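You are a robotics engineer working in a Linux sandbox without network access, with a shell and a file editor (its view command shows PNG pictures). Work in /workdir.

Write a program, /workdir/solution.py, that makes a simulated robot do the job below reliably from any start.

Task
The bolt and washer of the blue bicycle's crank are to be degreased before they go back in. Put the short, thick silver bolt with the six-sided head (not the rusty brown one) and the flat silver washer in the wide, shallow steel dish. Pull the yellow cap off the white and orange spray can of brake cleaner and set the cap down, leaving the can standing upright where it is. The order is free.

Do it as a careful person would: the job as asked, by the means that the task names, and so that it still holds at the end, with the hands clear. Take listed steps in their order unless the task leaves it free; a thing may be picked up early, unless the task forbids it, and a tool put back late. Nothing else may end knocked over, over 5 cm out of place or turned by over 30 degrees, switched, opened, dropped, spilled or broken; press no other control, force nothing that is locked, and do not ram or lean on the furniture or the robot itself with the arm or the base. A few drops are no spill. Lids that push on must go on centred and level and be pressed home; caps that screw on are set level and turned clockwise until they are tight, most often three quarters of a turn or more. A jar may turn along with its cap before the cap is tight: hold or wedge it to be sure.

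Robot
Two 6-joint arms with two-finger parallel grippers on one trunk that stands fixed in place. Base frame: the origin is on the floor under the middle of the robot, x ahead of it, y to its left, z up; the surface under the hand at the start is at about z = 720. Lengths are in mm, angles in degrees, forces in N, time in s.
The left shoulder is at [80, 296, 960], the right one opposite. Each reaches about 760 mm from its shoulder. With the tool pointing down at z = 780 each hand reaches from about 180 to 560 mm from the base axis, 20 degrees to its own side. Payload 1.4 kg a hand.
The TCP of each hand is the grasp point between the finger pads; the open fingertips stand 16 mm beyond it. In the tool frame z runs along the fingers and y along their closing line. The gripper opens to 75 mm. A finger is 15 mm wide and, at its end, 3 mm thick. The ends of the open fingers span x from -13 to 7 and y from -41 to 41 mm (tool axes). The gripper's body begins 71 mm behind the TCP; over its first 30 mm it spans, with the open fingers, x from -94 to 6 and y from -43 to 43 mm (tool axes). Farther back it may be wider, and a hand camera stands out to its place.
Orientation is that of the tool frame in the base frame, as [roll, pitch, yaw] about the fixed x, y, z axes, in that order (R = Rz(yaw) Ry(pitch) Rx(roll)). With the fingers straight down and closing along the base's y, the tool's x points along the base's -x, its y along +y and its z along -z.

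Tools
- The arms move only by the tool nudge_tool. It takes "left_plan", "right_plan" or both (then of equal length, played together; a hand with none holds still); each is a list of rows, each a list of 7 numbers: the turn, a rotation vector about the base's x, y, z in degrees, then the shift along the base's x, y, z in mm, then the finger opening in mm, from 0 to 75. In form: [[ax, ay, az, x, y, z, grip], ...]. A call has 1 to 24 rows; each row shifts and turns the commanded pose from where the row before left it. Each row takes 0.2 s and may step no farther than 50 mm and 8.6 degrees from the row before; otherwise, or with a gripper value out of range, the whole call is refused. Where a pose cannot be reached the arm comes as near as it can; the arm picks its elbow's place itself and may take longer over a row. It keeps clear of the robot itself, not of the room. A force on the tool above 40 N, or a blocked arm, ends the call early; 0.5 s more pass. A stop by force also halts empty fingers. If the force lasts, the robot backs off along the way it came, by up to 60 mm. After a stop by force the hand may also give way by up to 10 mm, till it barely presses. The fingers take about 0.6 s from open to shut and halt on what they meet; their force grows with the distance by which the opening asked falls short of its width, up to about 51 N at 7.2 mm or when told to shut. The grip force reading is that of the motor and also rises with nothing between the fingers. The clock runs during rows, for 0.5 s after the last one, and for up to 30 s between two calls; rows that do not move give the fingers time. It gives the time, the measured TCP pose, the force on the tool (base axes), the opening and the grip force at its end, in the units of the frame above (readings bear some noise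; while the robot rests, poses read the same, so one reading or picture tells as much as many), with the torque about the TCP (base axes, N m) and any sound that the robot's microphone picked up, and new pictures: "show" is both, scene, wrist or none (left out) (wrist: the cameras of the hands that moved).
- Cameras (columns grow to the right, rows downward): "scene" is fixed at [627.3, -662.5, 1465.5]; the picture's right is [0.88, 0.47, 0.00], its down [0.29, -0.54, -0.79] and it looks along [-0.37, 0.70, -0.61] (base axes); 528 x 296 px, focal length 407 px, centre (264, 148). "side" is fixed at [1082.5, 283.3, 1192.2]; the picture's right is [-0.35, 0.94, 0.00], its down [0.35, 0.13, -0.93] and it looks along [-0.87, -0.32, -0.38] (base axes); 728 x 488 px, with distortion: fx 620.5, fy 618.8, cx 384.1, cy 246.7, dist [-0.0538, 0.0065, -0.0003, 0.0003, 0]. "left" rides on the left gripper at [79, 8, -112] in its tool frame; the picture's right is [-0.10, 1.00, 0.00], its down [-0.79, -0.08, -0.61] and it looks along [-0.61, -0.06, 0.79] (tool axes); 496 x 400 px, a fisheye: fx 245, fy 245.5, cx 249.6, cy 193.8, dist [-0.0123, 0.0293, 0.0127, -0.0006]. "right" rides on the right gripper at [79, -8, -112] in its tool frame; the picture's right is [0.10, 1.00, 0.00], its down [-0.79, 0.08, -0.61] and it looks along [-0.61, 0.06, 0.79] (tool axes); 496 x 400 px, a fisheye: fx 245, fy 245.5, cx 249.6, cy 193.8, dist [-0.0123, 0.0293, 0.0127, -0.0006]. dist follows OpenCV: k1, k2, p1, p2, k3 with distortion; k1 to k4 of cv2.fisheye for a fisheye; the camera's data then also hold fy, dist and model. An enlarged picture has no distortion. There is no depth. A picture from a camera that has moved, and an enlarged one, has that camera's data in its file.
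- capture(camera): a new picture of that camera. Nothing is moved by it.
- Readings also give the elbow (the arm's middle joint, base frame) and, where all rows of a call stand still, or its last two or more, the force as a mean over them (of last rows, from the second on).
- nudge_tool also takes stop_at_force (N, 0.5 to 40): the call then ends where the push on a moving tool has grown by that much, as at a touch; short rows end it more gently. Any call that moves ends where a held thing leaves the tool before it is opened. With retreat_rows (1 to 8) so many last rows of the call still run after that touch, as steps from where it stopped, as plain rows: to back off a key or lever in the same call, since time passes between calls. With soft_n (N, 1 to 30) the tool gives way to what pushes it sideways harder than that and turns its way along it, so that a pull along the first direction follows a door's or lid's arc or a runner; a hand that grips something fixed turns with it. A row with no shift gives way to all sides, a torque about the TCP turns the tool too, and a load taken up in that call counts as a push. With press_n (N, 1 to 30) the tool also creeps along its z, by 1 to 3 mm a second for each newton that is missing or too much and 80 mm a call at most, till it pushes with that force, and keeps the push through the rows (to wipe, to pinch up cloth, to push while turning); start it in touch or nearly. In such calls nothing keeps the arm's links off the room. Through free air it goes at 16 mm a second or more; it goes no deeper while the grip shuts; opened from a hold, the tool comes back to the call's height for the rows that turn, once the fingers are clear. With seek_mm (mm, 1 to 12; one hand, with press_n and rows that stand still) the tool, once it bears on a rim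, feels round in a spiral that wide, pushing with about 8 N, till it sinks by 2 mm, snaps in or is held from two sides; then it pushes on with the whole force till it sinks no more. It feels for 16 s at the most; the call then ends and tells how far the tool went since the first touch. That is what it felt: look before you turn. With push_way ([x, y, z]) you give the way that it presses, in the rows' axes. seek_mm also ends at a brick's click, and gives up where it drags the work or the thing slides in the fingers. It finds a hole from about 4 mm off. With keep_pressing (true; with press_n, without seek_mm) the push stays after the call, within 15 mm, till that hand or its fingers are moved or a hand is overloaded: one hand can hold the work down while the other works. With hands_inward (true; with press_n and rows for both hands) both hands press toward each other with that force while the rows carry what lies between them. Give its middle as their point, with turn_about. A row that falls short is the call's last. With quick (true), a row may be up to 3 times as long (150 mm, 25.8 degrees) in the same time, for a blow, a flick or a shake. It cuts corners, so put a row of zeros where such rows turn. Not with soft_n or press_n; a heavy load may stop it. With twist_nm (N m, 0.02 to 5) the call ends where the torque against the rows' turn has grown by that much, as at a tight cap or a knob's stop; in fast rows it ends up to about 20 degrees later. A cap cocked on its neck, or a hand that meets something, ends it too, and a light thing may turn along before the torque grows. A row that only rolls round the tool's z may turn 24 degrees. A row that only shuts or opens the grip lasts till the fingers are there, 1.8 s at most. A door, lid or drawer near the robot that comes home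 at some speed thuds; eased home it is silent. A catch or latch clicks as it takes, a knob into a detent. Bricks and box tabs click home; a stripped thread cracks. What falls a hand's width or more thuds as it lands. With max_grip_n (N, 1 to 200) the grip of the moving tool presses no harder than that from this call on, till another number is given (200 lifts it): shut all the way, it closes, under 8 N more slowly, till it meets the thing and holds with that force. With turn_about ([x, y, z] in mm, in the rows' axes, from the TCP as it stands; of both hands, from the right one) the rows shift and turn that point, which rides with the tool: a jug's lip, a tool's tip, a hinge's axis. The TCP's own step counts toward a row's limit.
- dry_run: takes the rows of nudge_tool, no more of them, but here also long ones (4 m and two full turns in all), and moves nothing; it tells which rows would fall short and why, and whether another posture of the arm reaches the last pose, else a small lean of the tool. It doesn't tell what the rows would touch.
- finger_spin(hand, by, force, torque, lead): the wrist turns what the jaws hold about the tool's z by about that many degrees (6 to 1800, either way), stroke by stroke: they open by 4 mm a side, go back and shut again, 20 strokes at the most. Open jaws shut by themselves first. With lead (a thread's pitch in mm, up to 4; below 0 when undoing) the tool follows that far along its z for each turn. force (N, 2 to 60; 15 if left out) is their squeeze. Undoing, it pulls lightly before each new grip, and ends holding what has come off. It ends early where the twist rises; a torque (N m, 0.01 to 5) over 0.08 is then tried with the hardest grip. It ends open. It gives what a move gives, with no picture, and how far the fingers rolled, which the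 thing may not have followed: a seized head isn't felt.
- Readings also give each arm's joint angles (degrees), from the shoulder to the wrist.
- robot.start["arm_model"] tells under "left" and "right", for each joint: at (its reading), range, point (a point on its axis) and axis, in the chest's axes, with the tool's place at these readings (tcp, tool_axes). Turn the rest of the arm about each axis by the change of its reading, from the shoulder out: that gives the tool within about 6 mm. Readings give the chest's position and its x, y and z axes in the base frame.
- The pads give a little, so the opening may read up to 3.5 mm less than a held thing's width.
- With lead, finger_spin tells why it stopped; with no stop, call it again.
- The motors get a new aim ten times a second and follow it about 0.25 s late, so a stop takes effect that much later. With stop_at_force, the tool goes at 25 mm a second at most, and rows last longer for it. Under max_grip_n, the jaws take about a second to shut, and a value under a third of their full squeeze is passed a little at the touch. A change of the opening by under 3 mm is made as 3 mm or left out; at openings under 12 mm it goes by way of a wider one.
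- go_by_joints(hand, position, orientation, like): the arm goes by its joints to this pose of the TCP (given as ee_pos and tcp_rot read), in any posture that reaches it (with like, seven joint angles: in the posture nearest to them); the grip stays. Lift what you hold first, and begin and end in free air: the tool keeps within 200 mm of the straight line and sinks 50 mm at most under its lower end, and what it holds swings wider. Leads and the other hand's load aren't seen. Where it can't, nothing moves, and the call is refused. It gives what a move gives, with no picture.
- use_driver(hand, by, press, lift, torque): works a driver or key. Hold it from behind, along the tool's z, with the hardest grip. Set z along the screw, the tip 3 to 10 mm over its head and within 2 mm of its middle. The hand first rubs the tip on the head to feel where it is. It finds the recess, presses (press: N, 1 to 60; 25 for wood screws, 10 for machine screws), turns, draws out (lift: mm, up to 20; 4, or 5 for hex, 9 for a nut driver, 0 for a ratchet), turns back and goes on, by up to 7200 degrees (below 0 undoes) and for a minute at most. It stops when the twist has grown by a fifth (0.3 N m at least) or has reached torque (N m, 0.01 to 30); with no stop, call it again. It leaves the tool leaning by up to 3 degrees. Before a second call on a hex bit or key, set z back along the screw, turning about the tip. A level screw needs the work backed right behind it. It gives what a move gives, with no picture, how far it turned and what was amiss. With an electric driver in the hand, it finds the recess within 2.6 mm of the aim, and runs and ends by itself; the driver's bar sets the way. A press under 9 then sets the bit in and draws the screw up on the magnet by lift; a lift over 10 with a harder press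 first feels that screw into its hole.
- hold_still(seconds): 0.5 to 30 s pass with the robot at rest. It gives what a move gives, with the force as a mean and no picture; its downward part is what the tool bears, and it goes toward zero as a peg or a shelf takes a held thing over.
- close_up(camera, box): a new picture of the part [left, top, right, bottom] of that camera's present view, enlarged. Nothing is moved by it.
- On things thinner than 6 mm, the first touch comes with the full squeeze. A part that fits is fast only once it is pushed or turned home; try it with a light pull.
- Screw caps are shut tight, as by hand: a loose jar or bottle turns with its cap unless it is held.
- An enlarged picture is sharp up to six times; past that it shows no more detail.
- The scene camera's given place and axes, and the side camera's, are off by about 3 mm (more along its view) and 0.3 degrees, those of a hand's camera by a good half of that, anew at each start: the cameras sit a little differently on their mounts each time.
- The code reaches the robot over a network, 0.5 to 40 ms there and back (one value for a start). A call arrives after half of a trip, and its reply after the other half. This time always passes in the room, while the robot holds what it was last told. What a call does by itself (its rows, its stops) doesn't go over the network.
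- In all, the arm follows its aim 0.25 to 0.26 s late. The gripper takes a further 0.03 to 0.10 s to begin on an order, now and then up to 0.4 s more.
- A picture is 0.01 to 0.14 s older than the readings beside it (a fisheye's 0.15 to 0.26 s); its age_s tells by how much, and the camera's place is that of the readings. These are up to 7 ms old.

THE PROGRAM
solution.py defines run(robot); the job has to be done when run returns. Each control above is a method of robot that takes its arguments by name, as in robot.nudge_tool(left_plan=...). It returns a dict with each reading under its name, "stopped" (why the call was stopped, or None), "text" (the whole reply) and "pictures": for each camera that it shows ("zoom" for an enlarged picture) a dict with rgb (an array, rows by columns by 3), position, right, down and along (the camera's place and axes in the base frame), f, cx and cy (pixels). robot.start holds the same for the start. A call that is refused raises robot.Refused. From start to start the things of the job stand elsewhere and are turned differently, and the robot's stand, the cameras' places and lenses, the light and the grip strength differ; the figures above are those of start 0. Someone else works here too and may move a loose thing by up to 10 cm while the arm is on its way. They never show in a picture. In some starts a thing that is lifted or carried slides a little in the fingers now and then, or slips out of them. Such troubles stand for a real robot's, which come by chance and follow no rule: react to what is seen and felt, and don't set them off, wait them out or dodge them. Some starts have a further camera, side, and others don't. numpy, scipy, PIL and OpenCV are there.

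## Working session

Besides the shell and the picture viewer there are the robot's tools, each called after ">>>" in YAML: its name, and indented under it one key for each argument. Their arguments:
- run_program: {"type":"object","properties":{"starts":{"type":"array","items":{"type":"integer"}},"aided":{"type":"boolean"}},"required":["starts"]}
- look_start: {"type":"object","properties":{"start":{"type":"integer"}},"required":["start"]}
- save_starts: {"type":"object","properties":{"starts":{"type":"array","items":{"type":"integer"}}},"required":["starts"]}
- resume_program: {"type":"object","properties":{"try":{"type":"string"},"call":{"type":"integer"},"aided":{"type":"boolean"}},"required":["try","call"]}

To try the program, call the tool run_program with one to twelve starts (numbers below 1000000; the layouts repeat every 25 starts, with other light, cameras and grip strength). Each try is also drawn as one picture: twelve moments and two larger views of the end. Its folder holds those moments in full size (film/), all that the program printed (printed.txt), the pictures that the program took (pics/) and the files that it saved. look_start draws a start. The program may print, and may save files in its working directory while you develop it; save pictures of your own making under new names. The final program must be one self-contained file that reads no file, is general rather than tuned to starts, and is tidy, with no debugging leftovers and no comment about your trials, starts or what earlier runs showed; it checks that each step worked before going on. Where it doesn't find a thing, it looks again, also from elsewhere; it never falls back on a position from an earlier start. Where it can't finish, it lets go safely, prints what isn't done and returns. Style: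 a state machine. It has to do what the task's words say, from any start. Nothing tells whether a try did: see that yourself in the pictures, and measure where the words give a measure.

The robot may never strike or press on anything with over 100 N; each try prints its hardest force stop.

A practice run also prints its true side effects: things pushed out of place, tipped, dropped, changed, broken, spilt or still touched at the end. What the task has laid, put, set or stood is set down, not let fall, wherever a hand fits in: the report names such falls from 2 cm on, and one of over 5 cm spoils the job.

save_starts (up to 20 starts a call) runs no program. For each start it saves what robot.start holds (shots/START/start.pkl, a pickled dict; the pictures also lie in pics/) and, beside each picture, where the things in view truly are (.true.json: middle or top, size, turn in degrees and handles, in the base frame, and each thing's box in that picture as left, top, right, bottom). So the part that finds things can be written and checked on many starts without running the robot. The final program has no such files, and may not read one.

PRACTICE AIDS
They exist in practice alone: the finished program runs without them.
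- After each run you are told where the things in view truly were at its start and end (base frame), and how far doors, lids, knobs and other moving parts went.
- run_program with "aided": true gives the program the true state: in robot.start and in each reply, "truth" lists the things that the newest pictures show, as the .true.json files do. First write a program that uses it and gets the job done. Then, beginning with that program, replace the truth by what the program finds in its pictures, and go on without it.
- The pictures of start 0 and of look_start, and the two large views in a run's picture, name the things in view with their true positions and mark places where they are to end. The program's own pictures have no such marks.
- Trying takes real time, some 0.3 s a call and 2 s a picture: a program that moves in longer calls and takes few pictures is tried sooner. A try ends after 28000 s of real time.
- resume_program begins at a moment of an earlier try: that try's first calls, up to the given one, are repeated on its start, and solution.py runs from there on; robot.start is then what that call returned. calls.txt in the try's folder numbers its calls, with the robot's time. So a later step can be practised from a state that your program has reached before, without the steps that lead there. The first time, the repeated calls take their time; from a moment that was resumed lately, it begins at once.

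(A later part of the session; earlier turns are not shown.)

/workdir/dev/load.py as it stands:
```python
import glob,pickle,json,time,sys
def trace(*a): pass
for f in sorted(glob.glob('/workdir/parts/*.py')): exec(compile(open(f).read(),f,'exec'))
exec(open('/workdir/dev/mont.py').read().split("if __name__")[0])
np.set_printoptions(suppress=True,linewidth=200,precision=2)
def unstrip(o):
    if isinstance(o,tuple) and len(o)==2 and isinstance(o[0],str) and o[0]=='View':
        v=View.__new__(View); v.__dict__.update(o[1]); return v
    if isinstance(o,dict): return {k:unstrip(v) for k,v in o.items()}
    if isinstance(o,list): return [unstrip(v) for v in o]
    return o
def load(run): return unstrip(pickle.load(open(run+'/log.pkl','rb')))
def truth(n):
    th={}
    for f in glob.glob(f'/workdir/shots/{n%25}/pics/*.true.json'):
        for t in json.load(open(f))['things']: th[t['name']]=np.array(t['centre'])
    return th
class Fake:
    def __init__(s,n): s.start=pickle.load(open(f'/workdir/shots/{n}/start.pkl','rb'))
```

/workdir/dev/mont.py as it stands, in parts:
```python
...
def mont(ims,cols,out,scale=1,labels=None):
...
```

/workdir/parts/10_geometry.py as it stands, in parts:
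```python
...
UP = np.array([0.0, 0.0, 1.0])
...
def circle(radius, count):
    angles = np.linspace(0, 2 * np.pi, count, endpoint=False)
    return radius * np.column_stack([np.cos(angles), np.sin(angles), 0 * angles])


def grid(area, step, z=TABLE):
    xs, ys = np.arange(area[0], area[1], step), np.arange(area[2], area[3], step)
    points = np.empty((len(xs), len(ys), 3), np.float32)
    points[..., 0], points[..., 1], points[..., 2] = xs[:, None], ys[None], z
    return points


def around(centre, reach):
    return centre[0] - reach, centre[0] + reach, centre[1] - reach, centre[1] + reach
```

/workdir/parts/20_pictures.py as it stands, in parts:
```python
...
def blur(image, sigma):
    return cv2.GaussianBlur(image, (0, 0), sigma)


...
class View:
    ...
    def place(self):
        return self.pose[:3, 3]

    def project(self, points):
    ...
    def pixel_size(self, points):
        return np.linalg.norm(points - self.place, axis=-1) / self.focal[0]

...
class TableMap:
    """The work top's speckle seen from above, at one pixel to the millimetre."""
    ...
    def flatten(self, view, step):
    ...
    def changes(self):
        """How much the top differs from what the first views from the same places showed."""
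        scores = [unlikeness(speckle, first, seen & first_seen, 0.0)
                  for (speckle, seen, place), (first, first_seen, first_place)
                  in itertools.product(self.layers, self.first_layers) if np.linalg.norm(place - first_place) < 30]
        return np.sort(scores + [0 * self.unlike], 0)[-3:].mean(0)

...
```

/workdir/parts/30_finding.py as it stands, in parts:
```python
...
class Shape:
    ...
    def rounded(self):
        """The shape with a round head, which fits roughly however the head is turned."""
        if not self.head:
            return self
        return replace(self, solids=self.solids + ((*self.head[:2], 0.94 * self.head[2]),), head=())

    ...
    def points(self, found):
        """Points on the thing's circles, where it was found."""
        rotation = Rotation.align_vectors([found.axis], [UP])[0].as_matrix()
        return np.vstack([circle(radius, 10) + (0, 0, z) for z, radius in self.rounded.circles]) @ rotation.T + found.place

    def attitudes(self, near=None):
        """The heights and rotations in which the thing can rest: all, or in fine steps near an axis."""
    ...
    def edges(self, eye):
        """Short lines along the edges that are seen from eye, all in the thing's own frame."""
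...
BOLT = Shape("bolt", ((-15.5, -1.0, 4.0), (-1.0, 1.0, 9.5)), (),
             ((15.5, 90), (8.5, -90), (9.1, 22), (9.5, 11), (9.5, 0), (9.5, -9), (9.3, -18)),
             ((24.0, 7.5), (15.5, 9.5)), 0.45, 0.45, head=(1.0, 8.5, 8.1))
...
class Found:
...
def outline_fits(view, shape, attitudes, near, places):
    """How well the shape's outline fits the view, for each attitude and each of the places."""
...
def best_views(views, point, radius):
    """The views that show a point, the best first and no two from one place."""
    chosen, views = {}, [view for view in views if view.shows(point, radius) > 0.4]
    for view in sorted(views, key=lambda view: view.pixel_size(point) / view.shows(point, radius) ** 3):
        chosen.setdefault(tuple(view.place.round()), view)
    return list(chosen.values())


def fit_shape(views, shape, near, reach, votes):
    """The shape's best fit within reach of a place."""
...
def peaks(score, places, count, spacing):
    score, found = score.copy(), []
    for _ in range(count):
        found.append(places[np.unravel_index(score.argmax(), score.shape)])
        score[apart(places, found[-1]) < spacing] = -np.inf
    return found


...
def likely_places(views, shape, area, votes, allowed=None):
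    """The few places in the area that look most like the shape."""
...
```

```bash
cd /workdir; awk '{n=substr($1,2)+0} n>=104 && n<=121' runs/019_start5/trace.txt | cut -c1-170; python3 /tmp/tr.py runs/019_start5 2>/dev/null | head; cat /tmp/tr.py; cat dev/t29.py; cat dev/show.py; cat dev/mont.py
```

```text
[104 94]    nudge left 2 [581.6  39.9 745.6] F [-0.2  0.3  1.4] w 38.00 g 0.10 
[104 94] creep left [-0.1  -0.03  0.68] [ 0.3   0.26 -0.15]
[105 94] locate left True [579.88  40.55 750.37] [ 0.34 -0.4   0.22] [-0.06 -0.14  0.02]
[106 94] sight washer <[581.2  40.  721. ] fit 0.96> [ 0.  -0.4  0. ] 1
[106 94] creep left [ -0.44  -0.03 -13.54] [ 0.36  0.4  -0.18]
[107 95]    nudge left 2 [582.   39.4 742.2] F [-1.   0.2  2. ] w 38.00 g 0.10 
[107 95] creep left [ -0.81   0.4  -10.2 ] [ 0.43  0.59 -0.17]
[108 96]    nudge left 2 [581.6  39.6 738.4] F [ 0.  -0.1  2. ] w 38.00 g 0.10 
[108 96] creep left [-0.4   0.13 -6.43] [ 0.51  0.56 -0.12]
[109 97]    nudge left 2 [581.5  39.5 735.3] F [-0.1  0.9  1.9] w 38.00 g 0.10 
[109 97] creep left [-0.29  0.19 -3.33] [ 0.43  0.59 -0.17]
[110 98]    nudge left 2 [581.1  40.2 732.2] F [-0.1  0.2  1.5] w 38.00 g 0.20 
[110 98] creep left [ 0.12 -0.58 -0.25] [ 0.43  0.59 -0.17]
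[111 98]    nudge left 2 [581.   40.1 731. ] F [-1.7  1.1  3.7] w 38.00 g 0.40 
[111 98] creep left [ 0.21 -0.49  0.97] [ 0.39  0.49 -0.18]
[112 100]    nudge left 2 [580.9  39.9 730.9] F [-3.3  2.4  3.7] w 38.00 g 0.30 
[112 100] creep left [ 0.29 -0.27  1.11] [ 0.36  0.4  -0.18]
[113 100]    nudge left 2 [580.8  39.6 730.9] F [-4.9  2.4  6.7] w 38.00 g 0.30 
[113 100] creep left [0.39 0.03 1.11] [ 0.36  0.4  -0.18]
[114 101]    nudge left 2 [580.8  39.7 730.7] F [-6.   3.3  5.7] w 38.00 g 0.20 
[114 101] creep left [ 0.39 -0.07  1.31] [ 0.36  0.4  -0.18]
[115 102]    nudge left 3 [580.7  41.4 730.9] F [ 4.3 -2.4  3.6] w 38.00 g 0.00 
[115 102] down [-0.5   1.79 -1.1   0.29  0.5  -0.07]
[116 104]    nudge left 3 [580.3  42.2 730.9] F [-2.9  1.6  4.1] w 1.40 g 52.30 
[116 104] TROUBLE the fingers missed the washer
[116 104] STATE recover
[117 105]    nudge left 4 [580.3  42.2 730.9] F [-3.   1.2  3.2] w 1.40 g 53.00 
[118 106]    nudge right 2 [ 283.7 -410.6  990.6] F [0.9 0.2 0. ] w 75.10 g 0.00 
[119 107]    nudge left 4 [580.8  42.  731.6] F [ 4.6 -1.9 -0.2] w 1.40 g 52.90 
[120 109]    nudge left 3 [580.9  41.9 731.5] F [ 3.2 -2.5 -0.1] w 38.50 g 0.10 
[121 111]    nudge left 8 [576.7  45.2 767.5] F [ 0.3  0.  -2.1] w 38.50 g 0.00 
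runs/019_start5
28 pliers handle [ 727. -264.  725.] -> [ 718. -320.  726.] None
29 pliers handle [ 718. -320.  726.] -> [ 727. -264.  725.] None
29 pliers handle [ 727. -264.  725.] -> [ 718. -320.  726.] None
30 pliers handle [ 718. -320.  726.] -> [ 727. -264.  725.] None
30 pliers handle [ 727. -264.  725.] -> [ 718. -320.  726.] None
31 pliers handle [ 718. -320.  726.] -> [ 727. -264.  725.] None
31 pliers handle [ 727. -264.  725.] -> [ 718. -320.  726.] None
32 pliers handle [ 718. -320.  726.] -> [ 727. -264.  725.] None
32 pliers handle [ 727. -264.  725.] -> [ 718. -320.  726.] None
exec(open('dev/load.py').read())
for r in sys.argv[1].split(','):
    D=load(r); last={}
    print(r)
    for c,t in D['truth']:
        items=t if isinstance(t,list) else None
        if isinstance(t,dict):
            items=[x for v in t.values() for x in (v['things'] if isinstance(v,dict) and 'things' in v else v)]
        for x in items:
            p=np.array(x['centre'])
            if x['name'] not in last or np.linalg.norm(p-last[x['name']])>4:
                if x['name'] in last: print(c,x['name'],last[x['name']],'->',p, x.get('size'))
                last[x['name']]=p
exec(open('dev/load.py').read())
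def trace(*a): print('   ',*a)
Found.__repr__ = lambda f: "<%s%s fit %.2f>" % (f.place.round(1), "" if f.axis[2] > .99 else f.axis.round(2), f.fit)
D=load('runs/015_start12')['looks']
first=[l['views'][0] for l in D if l['tag']=='watch'][:6]
M=TableMap.__new__(TableMap); M.points=grid(M.AREA,1); M.unlike=np.ones(M.points.shape[:2],np.float32)
M.first_layers=[(*M.flatten(v,1),v.place) for v in first]
J=Job.__new__(Job); J.rig=type('R',(),{'map':M}); J.room=Room(J.rig)
for l in [l for l in D if l['tag']=='survey'][:0 if sys.argv[1]=='b' else 3:2]:
    M.layers=[(*M.flatten(v,1),v.place) for v in l['wide']]
    J.room.things={k:Found(**f) for k,f in l['known'].items()}
    for last in (l['last'],{'bolt':np.array([540,-294,735.])}):
        J.last_seen=last; t0=time.time(); print(l['call'],last,J.find('bolt',l['close'],1),round(time.time()-t0))
for l in D:
    if l['tag']=='sight' and l['call']<215 and sys.argv[1]=='b':
        J.room.things={'dish':Found(np.array([448,246,762.]),UP,1)}; place=l['found']['place']
        for spread in (0,55):
            t0=time.time()
            places = grid(around(place, spread), 22).reshape(-1, 3) + (11, 11, 0) if spread else [place]
            print(l['call'],l['name'],Found(**l['found']),J.room.best_fit(l['name'],l['views'],places,30,1),round(time.time()-t0))
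# usage: show.py run tag [tag..]  -> v/show.png : logged views with the found outline
exec(open('dev/load.py').read())
SH={'washer':WASHER,'bolt':BOLT,'can':CAN,'dish':DISH}
def draw(im,v,shape,f,col):
    R=Rotation.align_vectors([f['axis']],[UP])[0].as_matrix()
    L=shape.edges((v.place-f['place'])@R)@R.T+f['place']
    for p in v.project(L.mean(1))[::2]:
        if abs(p).max()<3000: cv2.circle(im,p.round().astype(int).tolist(),0,col,-1)
if __name__=='__main__':
    ims=[]
    for run in sys.argv[1].split(','):
      D=load(run)
      for l in D['looks']:
        if l['tag'] in sys.argv[2:]:
            for v in l['views']:
                im=v.rgb[...,::-1].copy()
                if l.get('found'): draw(im,v,globals().get(l.get('name','can').upper()),l['found'],(0,255,0))
                for k,f in l.get('things',{}).items(): draw(im,v,globals()[k.upper()],f,(0,255,0))
                cv2.putText(im,'%s %d'%(l['tag'],l['call']),(4,14),0,.5,(0,255,255)); ims.append(im)
    mont(ims,min(len(ims),3 if len(ims)<10 else 4),'v/show.png')
import sys,cv2,numpy as np
def mont(ims,cols,out,scale=1,labels=None):
    h=max(i.shape[0] for i in ims); w=max(i.shape[1] for i in ims)
    rows=(len(ims)+cols-1)//cols
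    M=np.zeros((rows*h,cols*w,3),np.uint8)
    for k,i in enumerate(ims):
        if i.ndim==2: i=cv2.cvtColor(i,cv2.COLOR_GRAY2BGR)
        i=i.copy()
        if labels: cv2.putText(i,str(labels[k]),(3,14),0,0.5,(0,255,255),1)
        r,c=divmod(k,cols); M[r*h:r*h+i.shape[0],c*w:c*w+i.shape[1]]=i
    if scale!=1: M=cv2.resize(M,None,fx=scale,fy=scale,interpolation=cv2.INTER_AREA if scale<1 else cv2.INTER_CUBIC)
    cv2.imwrite(out,M)
if __name__=='__main__':
    out,cols,scale=sys.argv[1],int(sys.argv[2]),float(sys.argv[3])
    fs=sys.argv[4:]
    mont([cv2.imread(f) for f in fs],cols,out,scale,[f.split('/')[-1][:-4] if 'shots' not in f else f.split('/')[1] for f in fs])
```

```bash
cd /workdir; grep -E "seek bolt|TROUBLE" runs/019_start21/trace.txt | cut -c1-150 | head -14; grep -E "seek bolt|TROUBLE|option|seek dish" runs/019_start1/trace.txt | cut -c1-150 | head -14; cat > dev/t37.py <<'EOF'
import sys; __name__='m'
exec(open('dev/show.py').read())
ims=[]
for run,call,p in (('runs/019_start5',391,(517,-3)),('runs/019_start21',0,(407,-101)),('runs/019_start1',0,(407,120))):
    D=load(run)['looks']; L=[l for l in D if l['tag']=='survey']
    l=[l for l in L if l['call']==call][0] if call else L[min(2,len(L)-1)]
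    print(run,[x['call'] for x in L])
    P=np.r_[p,729.]
    vs=best_views(l['close'],P,25)[:6]
    pickle.dump((P,[v.__dict__ for v in best_views(l['close'],P,25)]),open('/tmp/bolt_%s.pkl'%run.split('start')[1],'wb'))
    for k in range(6):
        if k>=len(vs): ims.append(np.zeros((240,240,3),np.uint8)); continue
        v=vs[k]; c=v.project(P); r=30/v.pixel_size(P)
        M=np.array([[120/r,0,120-c[0]*120/r],[0,120/r,120-c[1]*120/r]])
        im=cv2.warpAffine(v.rgb[...,::-1],M,(240,240),flags=cv2.INTER_CUBIC)
        cv2.putText(im,'%.2f'%v.pixel_size(P),(3,14),0,.5,(0,255,255)); ims.append(im)
    del D,L,l
mont(ims,6,'v/show.png')
EOF
python3 dev/t37.py
```

```text
[83 44] seek bolt <[ 384.1 -117.1  735.5] fit 0.67> 16 True
[121 114] TROUBLE slip
[224 196] TROUBLE slip
[293 236] seek bolt <[ 403.2 -104.5  735.5] fit 0.00> 40 True
[293 236] seek bolt <[733.3 -16.7 729.1][-0.62 -0.69  0.37] fit 0.45> 16 True
[306 276] seek bolt <[445.8 129.1 729.3][-0.93  0.2  -0.31] fit 0.23> 40 True
[306 276] seek bolt <[741.4  51.2 729.1][-0.54  0.75  0.37] fit 0.44> 16 True
[321 316] seek bolt <[450.2 117.4 742.1][-0.62 -0.69  0.37] fit 0.20> 40 True
[321 316] seek bolt <[740.5  57.5 729.3][ 0.95 -0.1  -0.31] fit 0.47> 16 True
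[341 356] seek bolt <[391.1 121.2 741.5][ 0. -0. -1.] fit 0.39> 40 True
[341 356] seek bolt <[740.5  57.5 729.3][ 0.95 -0.1  -0.31] fit 0.47> 16 True
[404 458] TROUBLE slip
[476 505] seek bolt <[405.9 -97.7 729.3][ 0.2   0.93 -0.31] fit 0.00> 40 True
[476 505] seek bolt <[719.3 -25.7 735.5] fit 0.30> 16 True
[85 42] seek dish <[479. 219. 762.] fit 0.71> 16 True
[85 42] seek bolt <[ 335.  -284.9  735.5] fit 0.70> 16 True
[85 42] option left 329.46 [298.47 187.83 736.89 -25.21  10.     0.  ]
[85 42] option right 291.28 [296.11 188.19 737.11  64.19  30.     0.  ]
[123 108] TROUBLE slip
[194 141] option left 326.62 [352.3  205.05 737.26   1.89  20.     0.  ]
[194 141] option right 288.66 [349.27 202.35 736.43  60.06  40.     0.  ]
[253 203] option left 302.82 [ 332.14 -278.82  753.41  -64.82   45.      0.  ]
[253 203] option right 290.18 [ 330.14 -285.17  754.61    3.12   30.      0.  ]
[296 251] TROUBLE slip
[363 284] seek bolt <[442.1 168.5 729.1][0.75 0.54 0.37] fit 0.00> 40 True
[363 284] seek bolt <[718.   41.8 735.5] fit 0.32> 16 True
[376 323] seek bolt <[409.7 120.9 729.3][ 0.87  0.39 -0.31] fit 0.00> 40 True
[376 323] seek bolt <[732.8  35.  729.1][-0.54  0.75  0.37] fit 0.51> 16 TrueTraceback (most recent call last):
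  File "/workdir/dev/t37.py", line 6, in <module>
    l=[l for l in L if l['call']==call][0] if call else L[min(2,len(L)-1)]
      ~~~~~~~~~~~~~~~~~~~~~~~~~~~~~~~~~^^^
IndexError: list index out of range
```

View /workdir/v/show.png

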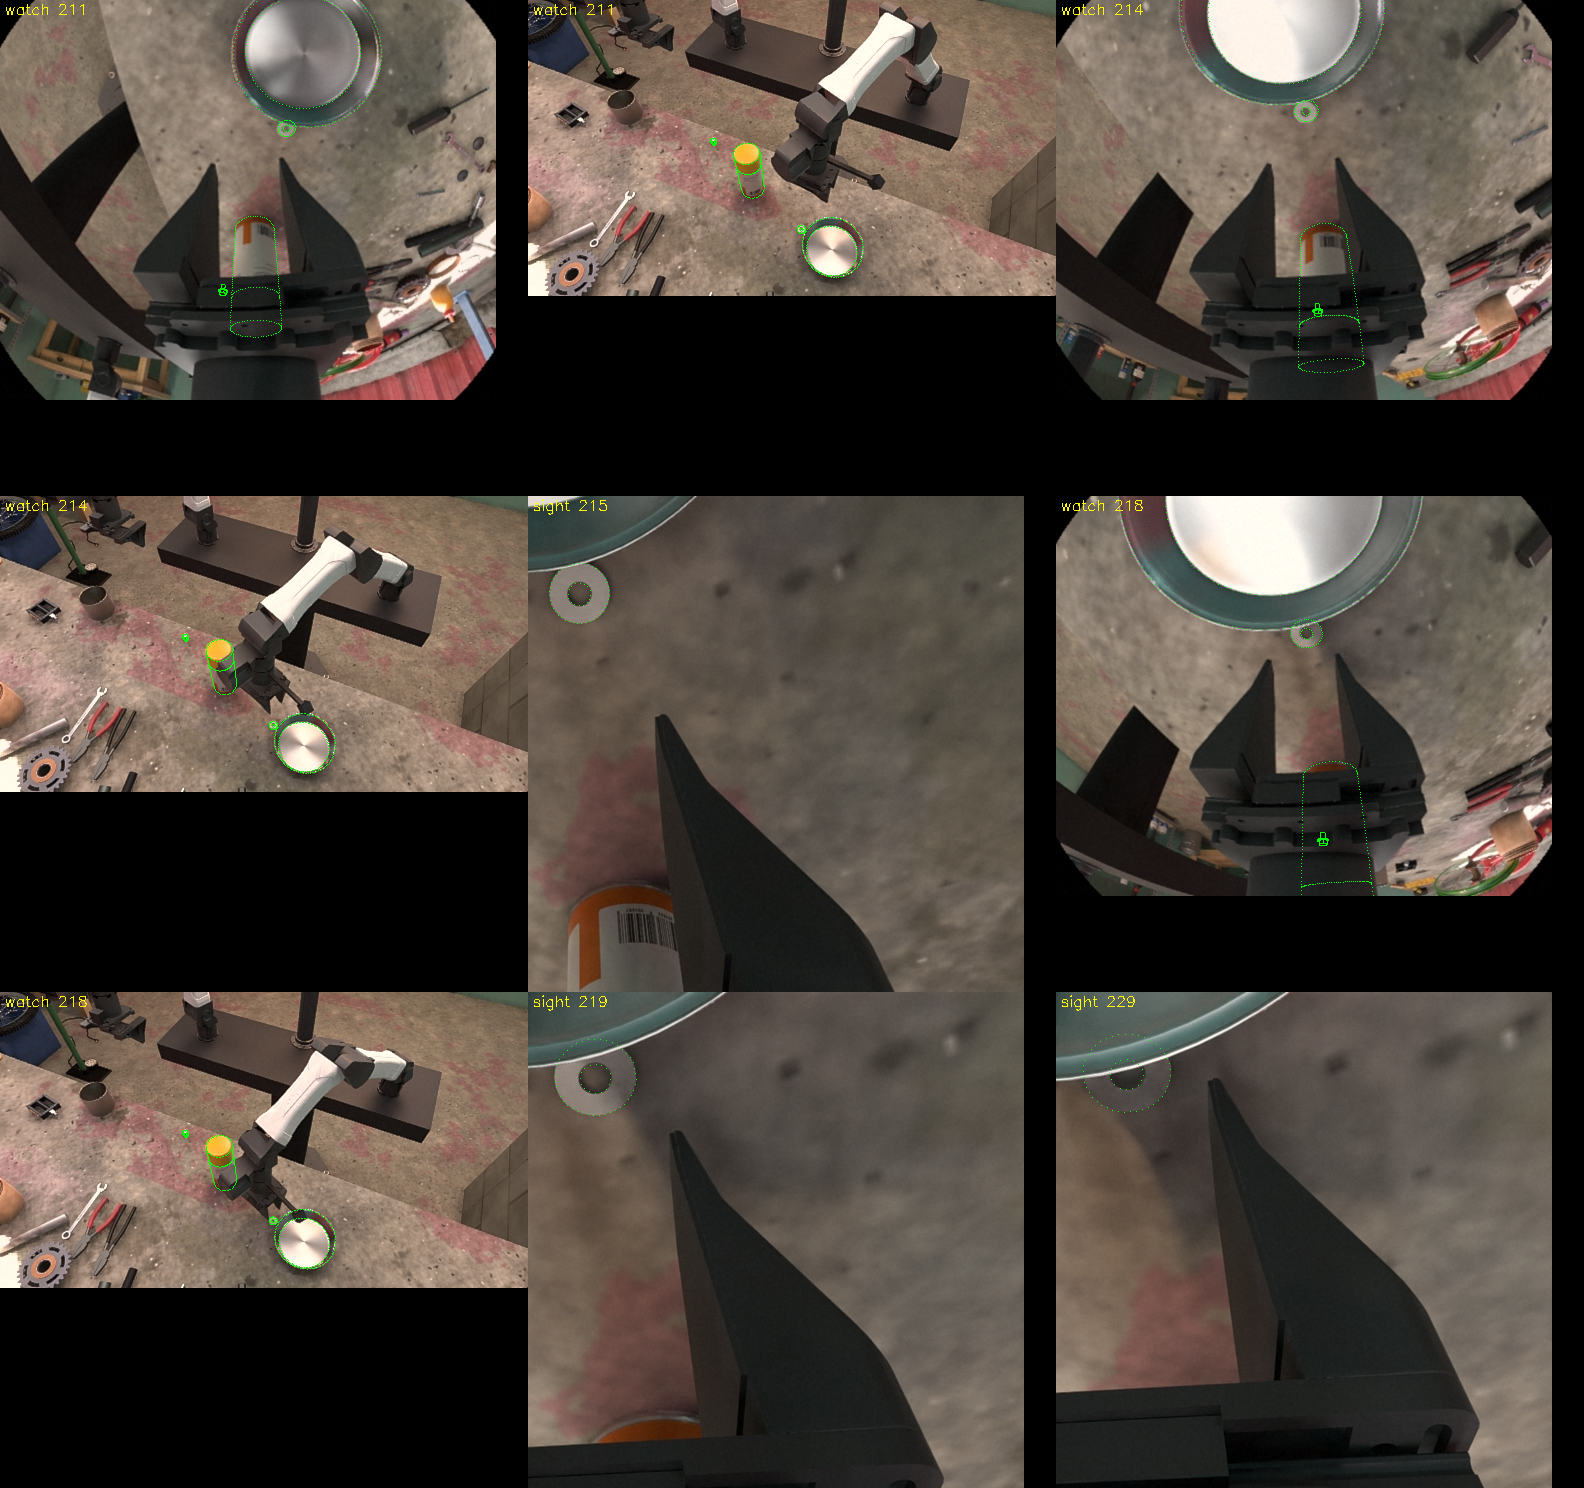

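```bash
cd /workdir; sed -i "s/l=\[l for l in L if l\['call'\]==call\]\[0\] if call else L\[min(2,len(L)-1)\]/l=L[-1]/" dev/t37.py; python3 dev/t37.py; grep -h "truly" runs/019_start5/*.txt | head -3; ls runs/019_start5
```

```text
runs/019_start5 [192, 205, 222, 241, 342, 355, 371, 390, 546, 559, 574, 596]
runs/019_start21 [193, 292, 305, 320, 340, 475, 488, 504, 523]
runs/019_start1 [193, 362, 375, 437, 500, 564, 628, 689, 754, 881]
calls.txt
film
film.png
log.pkl
pics
printed.txt
solution.py
trace.txt
```

View /workdir/v/show.png

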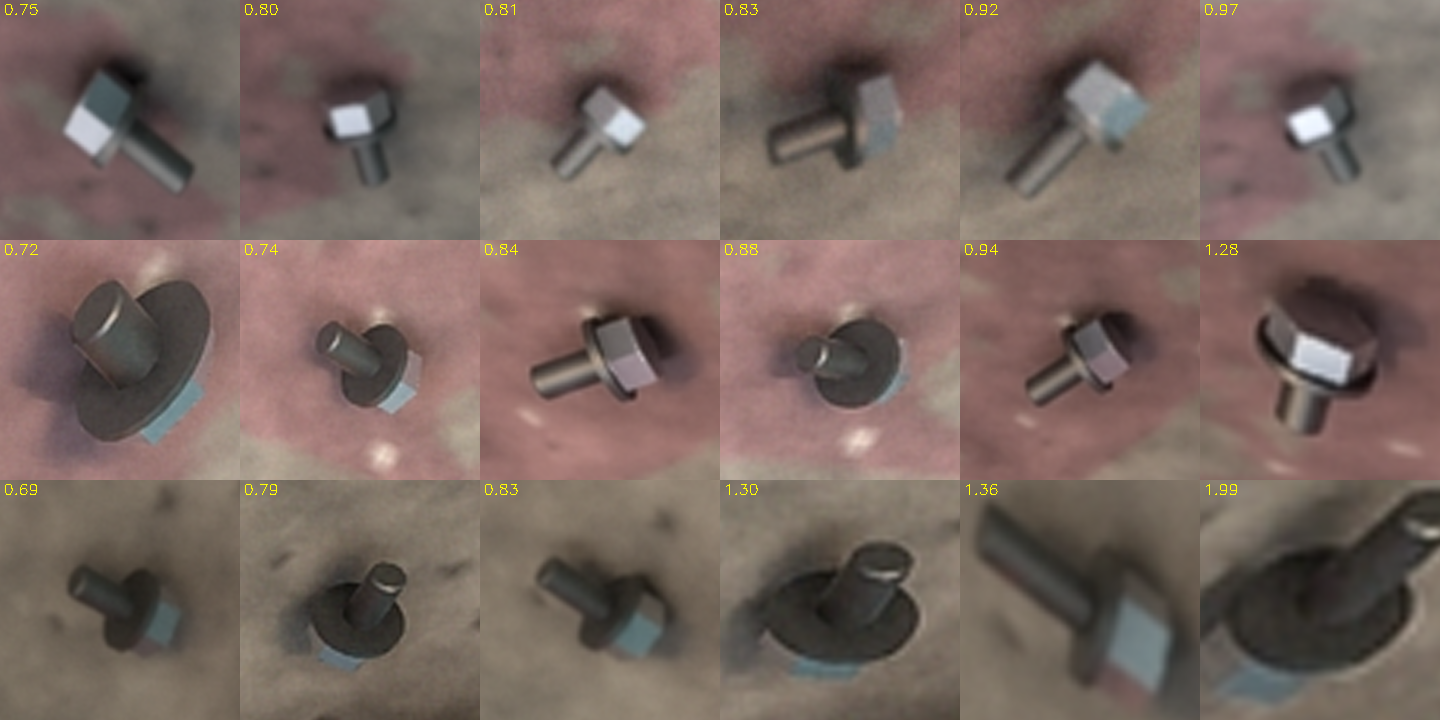

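```bash
cd /workdir; grep -H "sight bolt" runs/01[4-9]_*/trace.txt | awk '{for(i=1;i<=NF;i++) if($i=="fit") f=$(i+1); print f, $0}' | sort -n | cut -c1-160 | head -40; echo; grep -H "sight washer" runs/01[4-9]_*/trace.txt | awk '{for(i=1;i<=NF;i++) if($i=="fit") f=$(i+1); print f, $0}' | sort -n | cut -c1-160 | head -16
```

```text
0.00> runs/016_start23/trace.txt:[229 227] sight bolt <[328.1 -17.4 735.5] fit 0.00> [0. 0. 7.] 1
0.00> runs/016_start23/trace.txt:[317 312] sight bolt <[327.8 -17.2 735.5] fit 0.00> [0. 0. 7.] 1
0.00> runs/016_start23/trace.txt:[486 472] sight bolt <[327.8 -17.1 735.5] fit 0.00> [0. 0. 7.] 1
0.00> runs/016_start23/trace.txt:[571 556] sight bolt <[327.9 -17.1 735.5] fit 0.00> [0. 0. 7.] 1
0.12> runs/019_start9/trace.txt:[735 548] sight bolt <[ 374.8 -132.6  729.1][-0.1   0.92  0.37] fit 0.12> [13.6 10.9 -6.4] 1
0.36> runs/016_start23/trace.txt:[657 633] sight bolt <[329.1 -12.3 729.1][-0.91  0.19  0.37] fit 0.36> [0.1 5.5 0.6] 1
0.40> runs/016_start23/trace.txt:[398 389] sight bolt <[320.9  -9.7 735.5] fit 0.40> [-8.45  8.65  7.  ] 1
0.41> runs/015_start12/trace.txt:[210 162] sight bolt <[452.7 268.5 742.3][-0.66 -0.66  0.36] fit 0.41> [-6.25 10.4  -6.29] 1
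0.47> runs/015_start12/trace.txt:[355 296] sight bolt <[ 718.1 -126.4  729.3][-0.66 -0.66  0.36] fit 0.47> [-0.5  0.4  0. ] 1
0.50> runs/015_start3/trace.txt:[204 162] sight bolt <[451.4 242.1 742.3][-0.66 -0.66  0.36] fit 0.50> [ 0.95 14.9  -6.33] 1
0.51> runs/016_start23/trace.txt:[217 217] sight bolt <[328.5 -17.5 728.5][ 0.  0. -1.] fit 0.51> [ 1.   -0.35  0.  ] 1
0.51> runs/016_start23/trace.txt:[474 462] sight bolt <[328.6 -17.7 728.5][ 0.  0. -1.] fit 0.51> [ 0.55 -1.7   0.  ] 1
0.51> runs/019_start19/trace.txt:[912 726] sight bolt <[568.2 220.7 748.5] fit 0.51> [ 5.05 -0.35  1.93] 2
0.52> runs/015_start0/trace.txt:[216 166] sight bolt <[491.6 265.6 748. ] fit 0.52> [ 0.5   1.85 -0.62] 1
0.52> runs/016_start23/trace.txt:[305 301] sight bolt <[328.6 -17.3 728.5][ 0.  0. -1.] fit 0.52> [ 1.  -0.8  0. ] 1
0.52> runs/016_start23/trace.txt:[559 545] sight bolt <[328.7 -17.7 728.5][ 0.  0. -1.] fit 0.52> [-0.8  -0.35  0.  ] 1
0.52> runs/016_start23/trace.txt:[653 630] sight bolt <[329.  -17.8 728.5][ 0.  0. -1.] fit 0.52> [0.55 0.1  0.  ] 1
0.53> runs/016_start23/trace.txt:[394 386] sight bolt <[329.4 -18.4 728.5][ 0.  0. -1.] fit 0.53> [ 1.9 -1.7  0. ] 1
0.54> runs/019_start9/trace.txt:[817 635] sight bolt <[ 317.1 -110.2  729.3][-0.93  0.2  -0.31] fit 0.54> [ 0.55 -0.35  0.  ] 1
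0.54> runs/019_start9/trace.txt:[825 644] sight bolt <[ 316.7 -110.1  729.3][-0.93  0.2  -0.31] fit 0.54> [-0.35  0.1   0.  ] 1
0.56> runs/016_start19/trace.txt:[365 316] sight bolt <[ 373.6 -229.7  735.5] fit 0.56> [ 0.55 -0.8   0.  ] 1
0.56> runs/016_start19/trace.txt:[409 355] sight bolt <[558.2 168.2 748.5] fit 0.56> [ 1.45 -0.35  0.52] 2
0.56> runs/016_start2/trace.txt:[212 184] sight bolt <[398.3 263.4 748.5] fit 0.56> [ 5.95  6.4  -0.67] 2
0.56> runs/016_start5/trace.txt:[207 181] sight bolt <[480.6 180.3 748.5] fit 0.56> [0.1  0.55 1.25] 2
0.57> runs/016_start10/trace.txt:[263 270] sight bolt <[486.9 268.8 741.5][ 0. -0. -1.] fit 0.57> [-52.45   1.9   -6.89] 2
0.57> runs/016_start5/trace.txt:[168 144] sight bolt <[ 461.8 -179.3  735.5] fit 0.57> [ 0.1  -0.35  0.  ] 1
0.57> runs/019_start23/trace.txt:[252 240] sight bolt <[338.    0.9 728.5][ 0. -0. -1.] fit 0.57> [ 0.55 -1.7   0.  ] 1
0.57> runs/019_start23/trace.txt:[300 288] sight bolt <[462.2 276.4 741.5][ 0.  0. -1.] fit 0.57> [ 2.35  1.45 -0.96] 2
0.57> runs/019_start9/trace.txt:[964 792] sight bolt <[379.2 347.9 742.1][0.85 0.38 0.37] fit 0.57> [-9.35  7.75 -1.44] 2
0.58> runs/016_start23/trace.txt:[221 220] sight bolt <[328.1 -17.4 728.5][ 0.  0. -1.] fit 0.58> [-0.35  0.1   0.  ] 1
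0.58> runs/019_start9/trace.txt:[915 741] sight bolt <[297.8 101.5 729.3][-0.   -0.95 -0.31] fit 0.58> [ 0.1 -0.8  0. ] 1
0.59> runs/016_start23/trace.txt:[164 142] sight bolt <[ 464.  -281.4  735.5] fit 0.59> [0.55 0.1  0.  ] 1
0.59> runs/016_start23/trace.txt:[478 465] sight bolt <[327.8 -17.1 728.5][ 0.  0. -1.] fit 0.59> [-0.8   0.55  0.  ] 1
0.59> runs/016_start23/trace.txt:[563 548] sight bolt <[327.9 -17.1 728.5][ 0.  0. -1.] fit 0.59> [-0.8   0.55  0.  ] 1
0.59> runs/016_start5/trace.txt:[161 138] sight bolt <[ 461.7 -179.   735.5] fit 0.59> [ 0.1 -0.8  0. ] 1
0.59> runs/016_start8/trace.txt:[161 139] sight bolt <[583.7 -51.5 735.5] fit 0.59> [ 0.55 -0.8   0.  ] 1
0.59> runs/019_start19/trace.txt:[772 581] sight bolt <[ 374.  -229.7  735.5] fit 0.59> [ 0.1  -0.35  0.  ] 1
0.59> runs/019_start23/trace.txt:[154 140] sight bolt <[ 463.9 -281.5  735.5] fit 0.59> [0.1 0.1 0. ] 1
0.59> runs/019_start23/trace.txt:[162 148] sight bolt <[ 464.  -281.4  735.5] fit 0.59> [0.1 0.1 0. ] 1
0.59> runs/019_start23/trace.txt:[264 253] sight bolt <[337.7   1.1 728.5][ 0. -0. -1.] fit 0.59> [0.1 0.1 0. ] 1

0.26> runs/016_start19/trace.txt:[228 188] sight washer <[538.   73.2 721. ] fit 0.26> [-7.2 -1.2  0. ] 1
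0.26> runs/019_start19/trace.txt:[323 263] sight washer <[517. 127. 721.] fit 0.26> [-0.4  0.   0. ] 1
0.29> runs/019_start19/trace.txt:[419 331] sight washer <[517.4 127.  721. ] fit 0.29> [0. 0. 0.] 1
0.29> runs/019_start19/trace.txt:[599 459] sight washer <[517.4 127.  721. ] fit 0.29> [0. 0. 0.] 1
0.33> runs/019_start19/trace.txt:[229 196] sight washer <[517. 127. 721.] fit 0.33> [-0.4  0.   0. ] 1
0.60> runs/019_start19/trace.txt:[505 392] sight washer <[517.4 127.  721. ] fit 0.60> [ 0.8 -0.4  0. ] 1
0.61> runs/019_start19/trace.txt:[681 520] sight washer <[517.2 127.  721. ] fit 0.61> [0. 0. 0.] 1
0.72> runs/019_start19/trace.txt:[411 324] sight washer <[517.4 127.  721. ] fit 0.72> [0. 0. 0.] 1
0.76> runs/019_start19/trace.txt:[219 187] sight washer <[517.4 127.  721. ] fit 0.76> [0. 0. 0.] 1
0.78> runs/019_start19/trace.txt:[315 257] sight washer <[517.4 127.  721. ] fit 0.78> [0. 0. 0.] 1
0.78> runs/019_start19/trace.txt:[591 452] sight washer <[517.4 127.  721. ] fit 0.78> [0.4 0.  0. ] 1
0.79> runs/016_start19/trace.txt:[753 656] sight washer <[543.6  75.6 721. ] fit 0.79> [2.8 5.6 0. ] 1
0.79> runs/018_start23/trace.txt:[590 494] sight washer <[480.6 122.8 721. ] fit 0.79> [ 0.8 -0.4  0. ] 1
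0.81> runs/017_start12/trace.txt:[227 186] sight washer <[374.4  32.8 721. ] fit 0.81> [ 0.8 -0.8  0. ] 1
0.84> runs/018_start23/trace.txt:[255 192] sight washer <[459.  129.6 721. ] fit 0.84> [-1.2  0.4  0. ] 2
0.84> runs/018_start23/trace.txt:[612 516] sight washer <[483.4 124.4 721. ] fit 0.84> [ 0.4 -0.4  0. ] 1
```

```bash
cd /workdir; cat > dev/t38.py <<'EOF'
import sys; __name__='m'
exec(open('dev/show.py').read())
Found.__repr__ = lambda f: "<%s%s fit %.2f>" % (f.place.round(1), "" if f.axis[2] > .99 else f.axis.round(2), f.fit)
ims=[]
for n in (5,21,1):
    P,vs=pickle.load(open('/tmp/bolt_%d.pkl'%n,'rb')); vs=[unstrip(('View',v)) for v in vs]
    t0=time.time(); f=fit_shape(vs[:4],BOLT,P,15,2); print(n,f,time.time()-t0)
    print('  each',[round(fit_shape([v],BOLT,f.place,5,1).fit,2) for v in vs[:6]], 'votes 3/6',fit_shape(vs[:6],BOLT,P,15,3))
    R=Rotation.align_vectors([f.axis],[UP])[0].as_matrix()
    for v in vs[:6]:
        c=v.project(f.place); r=np.abs(v.project(f.place+circle(22,12))-c).max(); k=120/r
        M=np.array([[k,0,120-c[0]*k],[0,k,120-c[1]*k]])
        im=cv2.warpAffine(v.rgb[...,::-1],M,(240,240),flags=cv2.INTER_CUBIC)
        L=BOLT.rounded.edges((v.place-f.place)@R)@R.T+f.place
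        for p in (v.project(L.mean(1))-c)*k+120: cv2.circle(im,p.round().astype(int).tolist(),0,(0,255,0),-1)
        ims.append(im)
mont(ims,6,'v/show.png')
EOF
python3 dev/t38.py
```

```text
5 <[517.3  -4.  729.3][-0.93  0.2  -0.31] fit 0.47> 3.946880340576172
  each [0.49, 0.52, 0.4, 0.43, 0.46, 0.5] votes 3/6 <[517.4  -3.6 729.3][-0.9   0.29 -0.31] fit 0.48>
21 <[407.4 -97.5 729.3][ 0.29  0.9  -0.31] fit 0.61> 4.448957204818726
  each [0.61, 0.61, 0.51, 0.64, 0.46, 0.55] votes 3/6 <[406.9 -97.5 729.3][ 0.29  0.9  -0.31] fit 0.59>
1 <[409.6 121.7 729.3][ 0.82  0.48 -0.31] fit 0.52> 4.667534589767456
  each [0.57, 0.59, 0.45, 0.56, 0.53, 0.56] votes 3/6 <[409.6 121.2 729.5][ 0.86  0.49 -0.16] fit 0.50>
```

View /workdir/v/show.png

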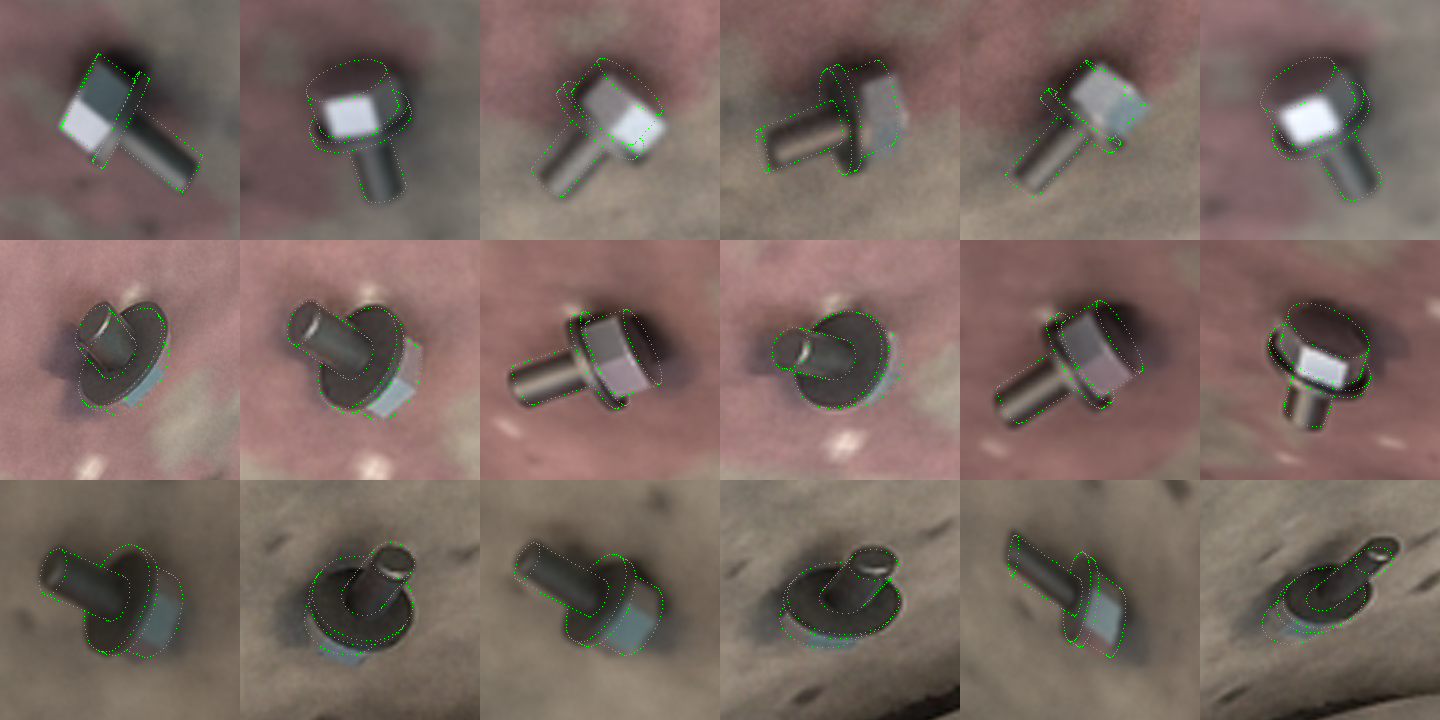

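```bash
cd /workdir; cat > dev/t39.py <<'EOF'
import sys; __name__='m'
exec(open('dev/load.py').read())
cv2.setNumThreads(1)
Found.__repr__ = lambda f: "<%s%s fit %.2f>" % (f.place.round(1), "" if f.axis[2] > .99 else f.axis.round(2), f.fit)
def each(views,shape,f):
    # per-view fit at the best common pose
    att=list(shape.attitudes(f.axis)); places=grid(around(f.place,3),shape.grain)
    F=np.array([outline_fits(v,shape,att,f.place,places) for v in views])
    out=[]
    for k in (2,3,4,6):
        out.append(np.sort(F[:max(2*k,0) if k<4 else 6],0)[-k:].mean(0).max())
    return np.round(out,2)
for run,k,p in eval(sys.argv[1]):
    D=load('runs/019_start%d'%run)['looks']; l=[l for l in D if l['tag']=='survey'][k]
    close=l['close']; first=[x['views'][0] for x in D if x['tag']=='watch'][:6]; wide=l['wide']; unlike=l['unlike'].astype(np.float32); known=l['known']; del D
    M=TableMap.__new__(TableMap); M.points=grid(M.AREA,1); M.unlike=unlike
    M.first_layers=[(*M.flatten(v,1),v.place) for v in first]; M.layers=[(*M.flatten(v,1),v.place) for v in wide]
    ch=M.changes()
    cv2.imwrite('v/chg_%d.png'%run,np.vstack([np.clip(ch*300,0,255),np.clip(unlike*300,0,255)]).astype(np.uint8))
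    print('run',run,'views',len(wide),flush=True)
    sc=blur(unlike,3)*(M.points[...,0]>600)*(M.points[...,0]<780)*(abs(M.points[...,1]-20)<440)*(unlike<.99)
    C=[np.r_[p,720]]+likely_places(close,BOLT,(600,780,-420,460),3)+peaks(sc,M.points,14,25)
    res=[]
    for c in C:
        vs=best_views(close,np.r_[c[:2],730],25)
        if len(vs)<2: continue
        f=fit_shape(vs[:4],BOLT,c,15,2); i=(f.place[:2]-[150,-600]).astype(int)
        res.append((f.fit,f,len(vs),each(vs[:6],BOLT,f),ch[i[0]-6:i[0]+7,i[1]-6:i[1]+7].max(),c is C[0]))
    for r in sorted(res,key=lambda r:-r[0]-r[5])[:7]: print('  ',r[1],r[2],r[3],'chg %.2f'%r[4],'TRUE'*r[5],flush=True)
EOF
(python3 dev/t39.py "[(5,4,(517,-3)),(1,1,(409,121))]" > /tmp/a.txt 2>&1; python3 dev/t39.py "[(21,1,(407,-98))]" > /tmp/b.txt 2>&1); cat /tmp/a.txt /tmp/b.txt
```

```text
run 5 views 12
   <[516.5  -2.7 729.3][-0.93  0.2  -0.31] fit 0.43> 12 [0.43 0.39 0.38 0.32] chg 0.92 TRUE
   <[ 770.  -167.2  729.1][-0.85 -0.38  0.37] fit 0.61> 6 [0.6  0.58 0.54 0.38] chg 0.02 
   <[741.2 108.6 729.3][ 0.95  0.   -0.31] fit 0.42> 7 [0.42 0.37 0.34 0.26] chg 0.08 
   <[ 702.1 -284.2  729.3][-0.29  0.9  -0.31] fit 0.41> 8 [0.41 0.36 0.32 0.23] chg 0.24 
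   <[ 646.7 -295.4  729.5][-0.21  0.97 -0.16] fit 0.37> 10 [0.38 0.35 0.34 0.28] chg 0.14 
   <[694.   80.8 729.1][-0.38 -0.85  0.37] fit 0.37> 9 [0.38 0.4  0.32 0.23] chg 0.20 
   <[ 761.2 -275.6  729.3][ 0.9   0.29 -0.31] fit 0.35> 7 [0.34 0.35 0.33 0.24] chg 0.10 
run 1 views 8
   <[409.8 120.9 729.3][ 0.87  0.39 -0.31] fit 0.52> 8 [0.51 0.5  0.48 0.4 ] chg 1.10 TRUE
   <[731.3  34.  729.1][-0.62  0.69  0.37] fit 0.53> 6 [0.53 0.48 0.36 0.24] chg 0.10 
   <[732.7  35.3 729.1][-0.54  0.75  0.37] fit 0.51> 6 [0.51 0.48 0.36 0.23] chg 0.10 
   <[ 721.9 -165.4  729.1][-0.92  0.1   0.37] fit 0.51> 6 [0.5  0.42 0.33 0.2 ] chg 0.13 
   <[739.4  99.2 729.1][-0.62  0.69  0.37] fit 0.49> 5 [0.49 0.34 0.26 0.21] chg 0.04 
   <[ 663.4 -123.6  729.1][-0.62 -0.69  0.37] fit 0.40> 6 [0.4  0.36 0.28 0.21] chg 0.12 
   <[643.2 153.5 729.1][-0.92  0.1   0.37] fit 0.38> 6 [0.38 0.29 0.24 0.17] chg 0.09 
run 21 views 12
   <[406.9 -97.7 729.3][ 0.29  0.9  -0.31] fit 0.61> 10 [0.61 0.59 0.57 0.51] chg 0.94 TRUE
   <[ 666.5 -175.8  729.1][-0.75 -0.54  0.37] fit 0.54> 8 [0.53 0.49 0.44 0.31] chg 0.09 
   <[ 723.2 -218.1  729.3][ 0.9  -0.29 -0.31] fit 0.51> 8 [0.51 0.41 0.36 0.24] chg 0.08 
   <[733.6 -12.8 729.1][-0.38  0.85  0.37] fit 0.48> 7 [0.48 0.34 0.28 0.18] chg 0.16 
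   <[733.6 -12.8 729.1][-0.38  0.85  0.37] fit 0.47> 7 [0.48 0.34 0.28 0.18] chg 0.16 
   <[740.8  57.4 729.3][ 0.95 -0.1  -0.31] fit 0.47> 7 [0.47 0.39 0.29 0.16] chg 0.10 
   <[741.2  51.1 729.1][-0.54  0.75  0.37] fit 0.43> 8 [0.44 0.29 0.22 0.15] chg 0.13 
```

```bash
cd /workdir; python3 - <<'EOF'
import cv2,numpy as np
a=[cv2.imread('v/chg_%d.png'%n) for n in (5,1)]
cv2.imwrite('v/show.png',cv2.resize(np.hstack(a),None,fx=.6,fy=.6,interpolation=cv2.INTER_AREA))
EOF
```

```text
(no output)
```

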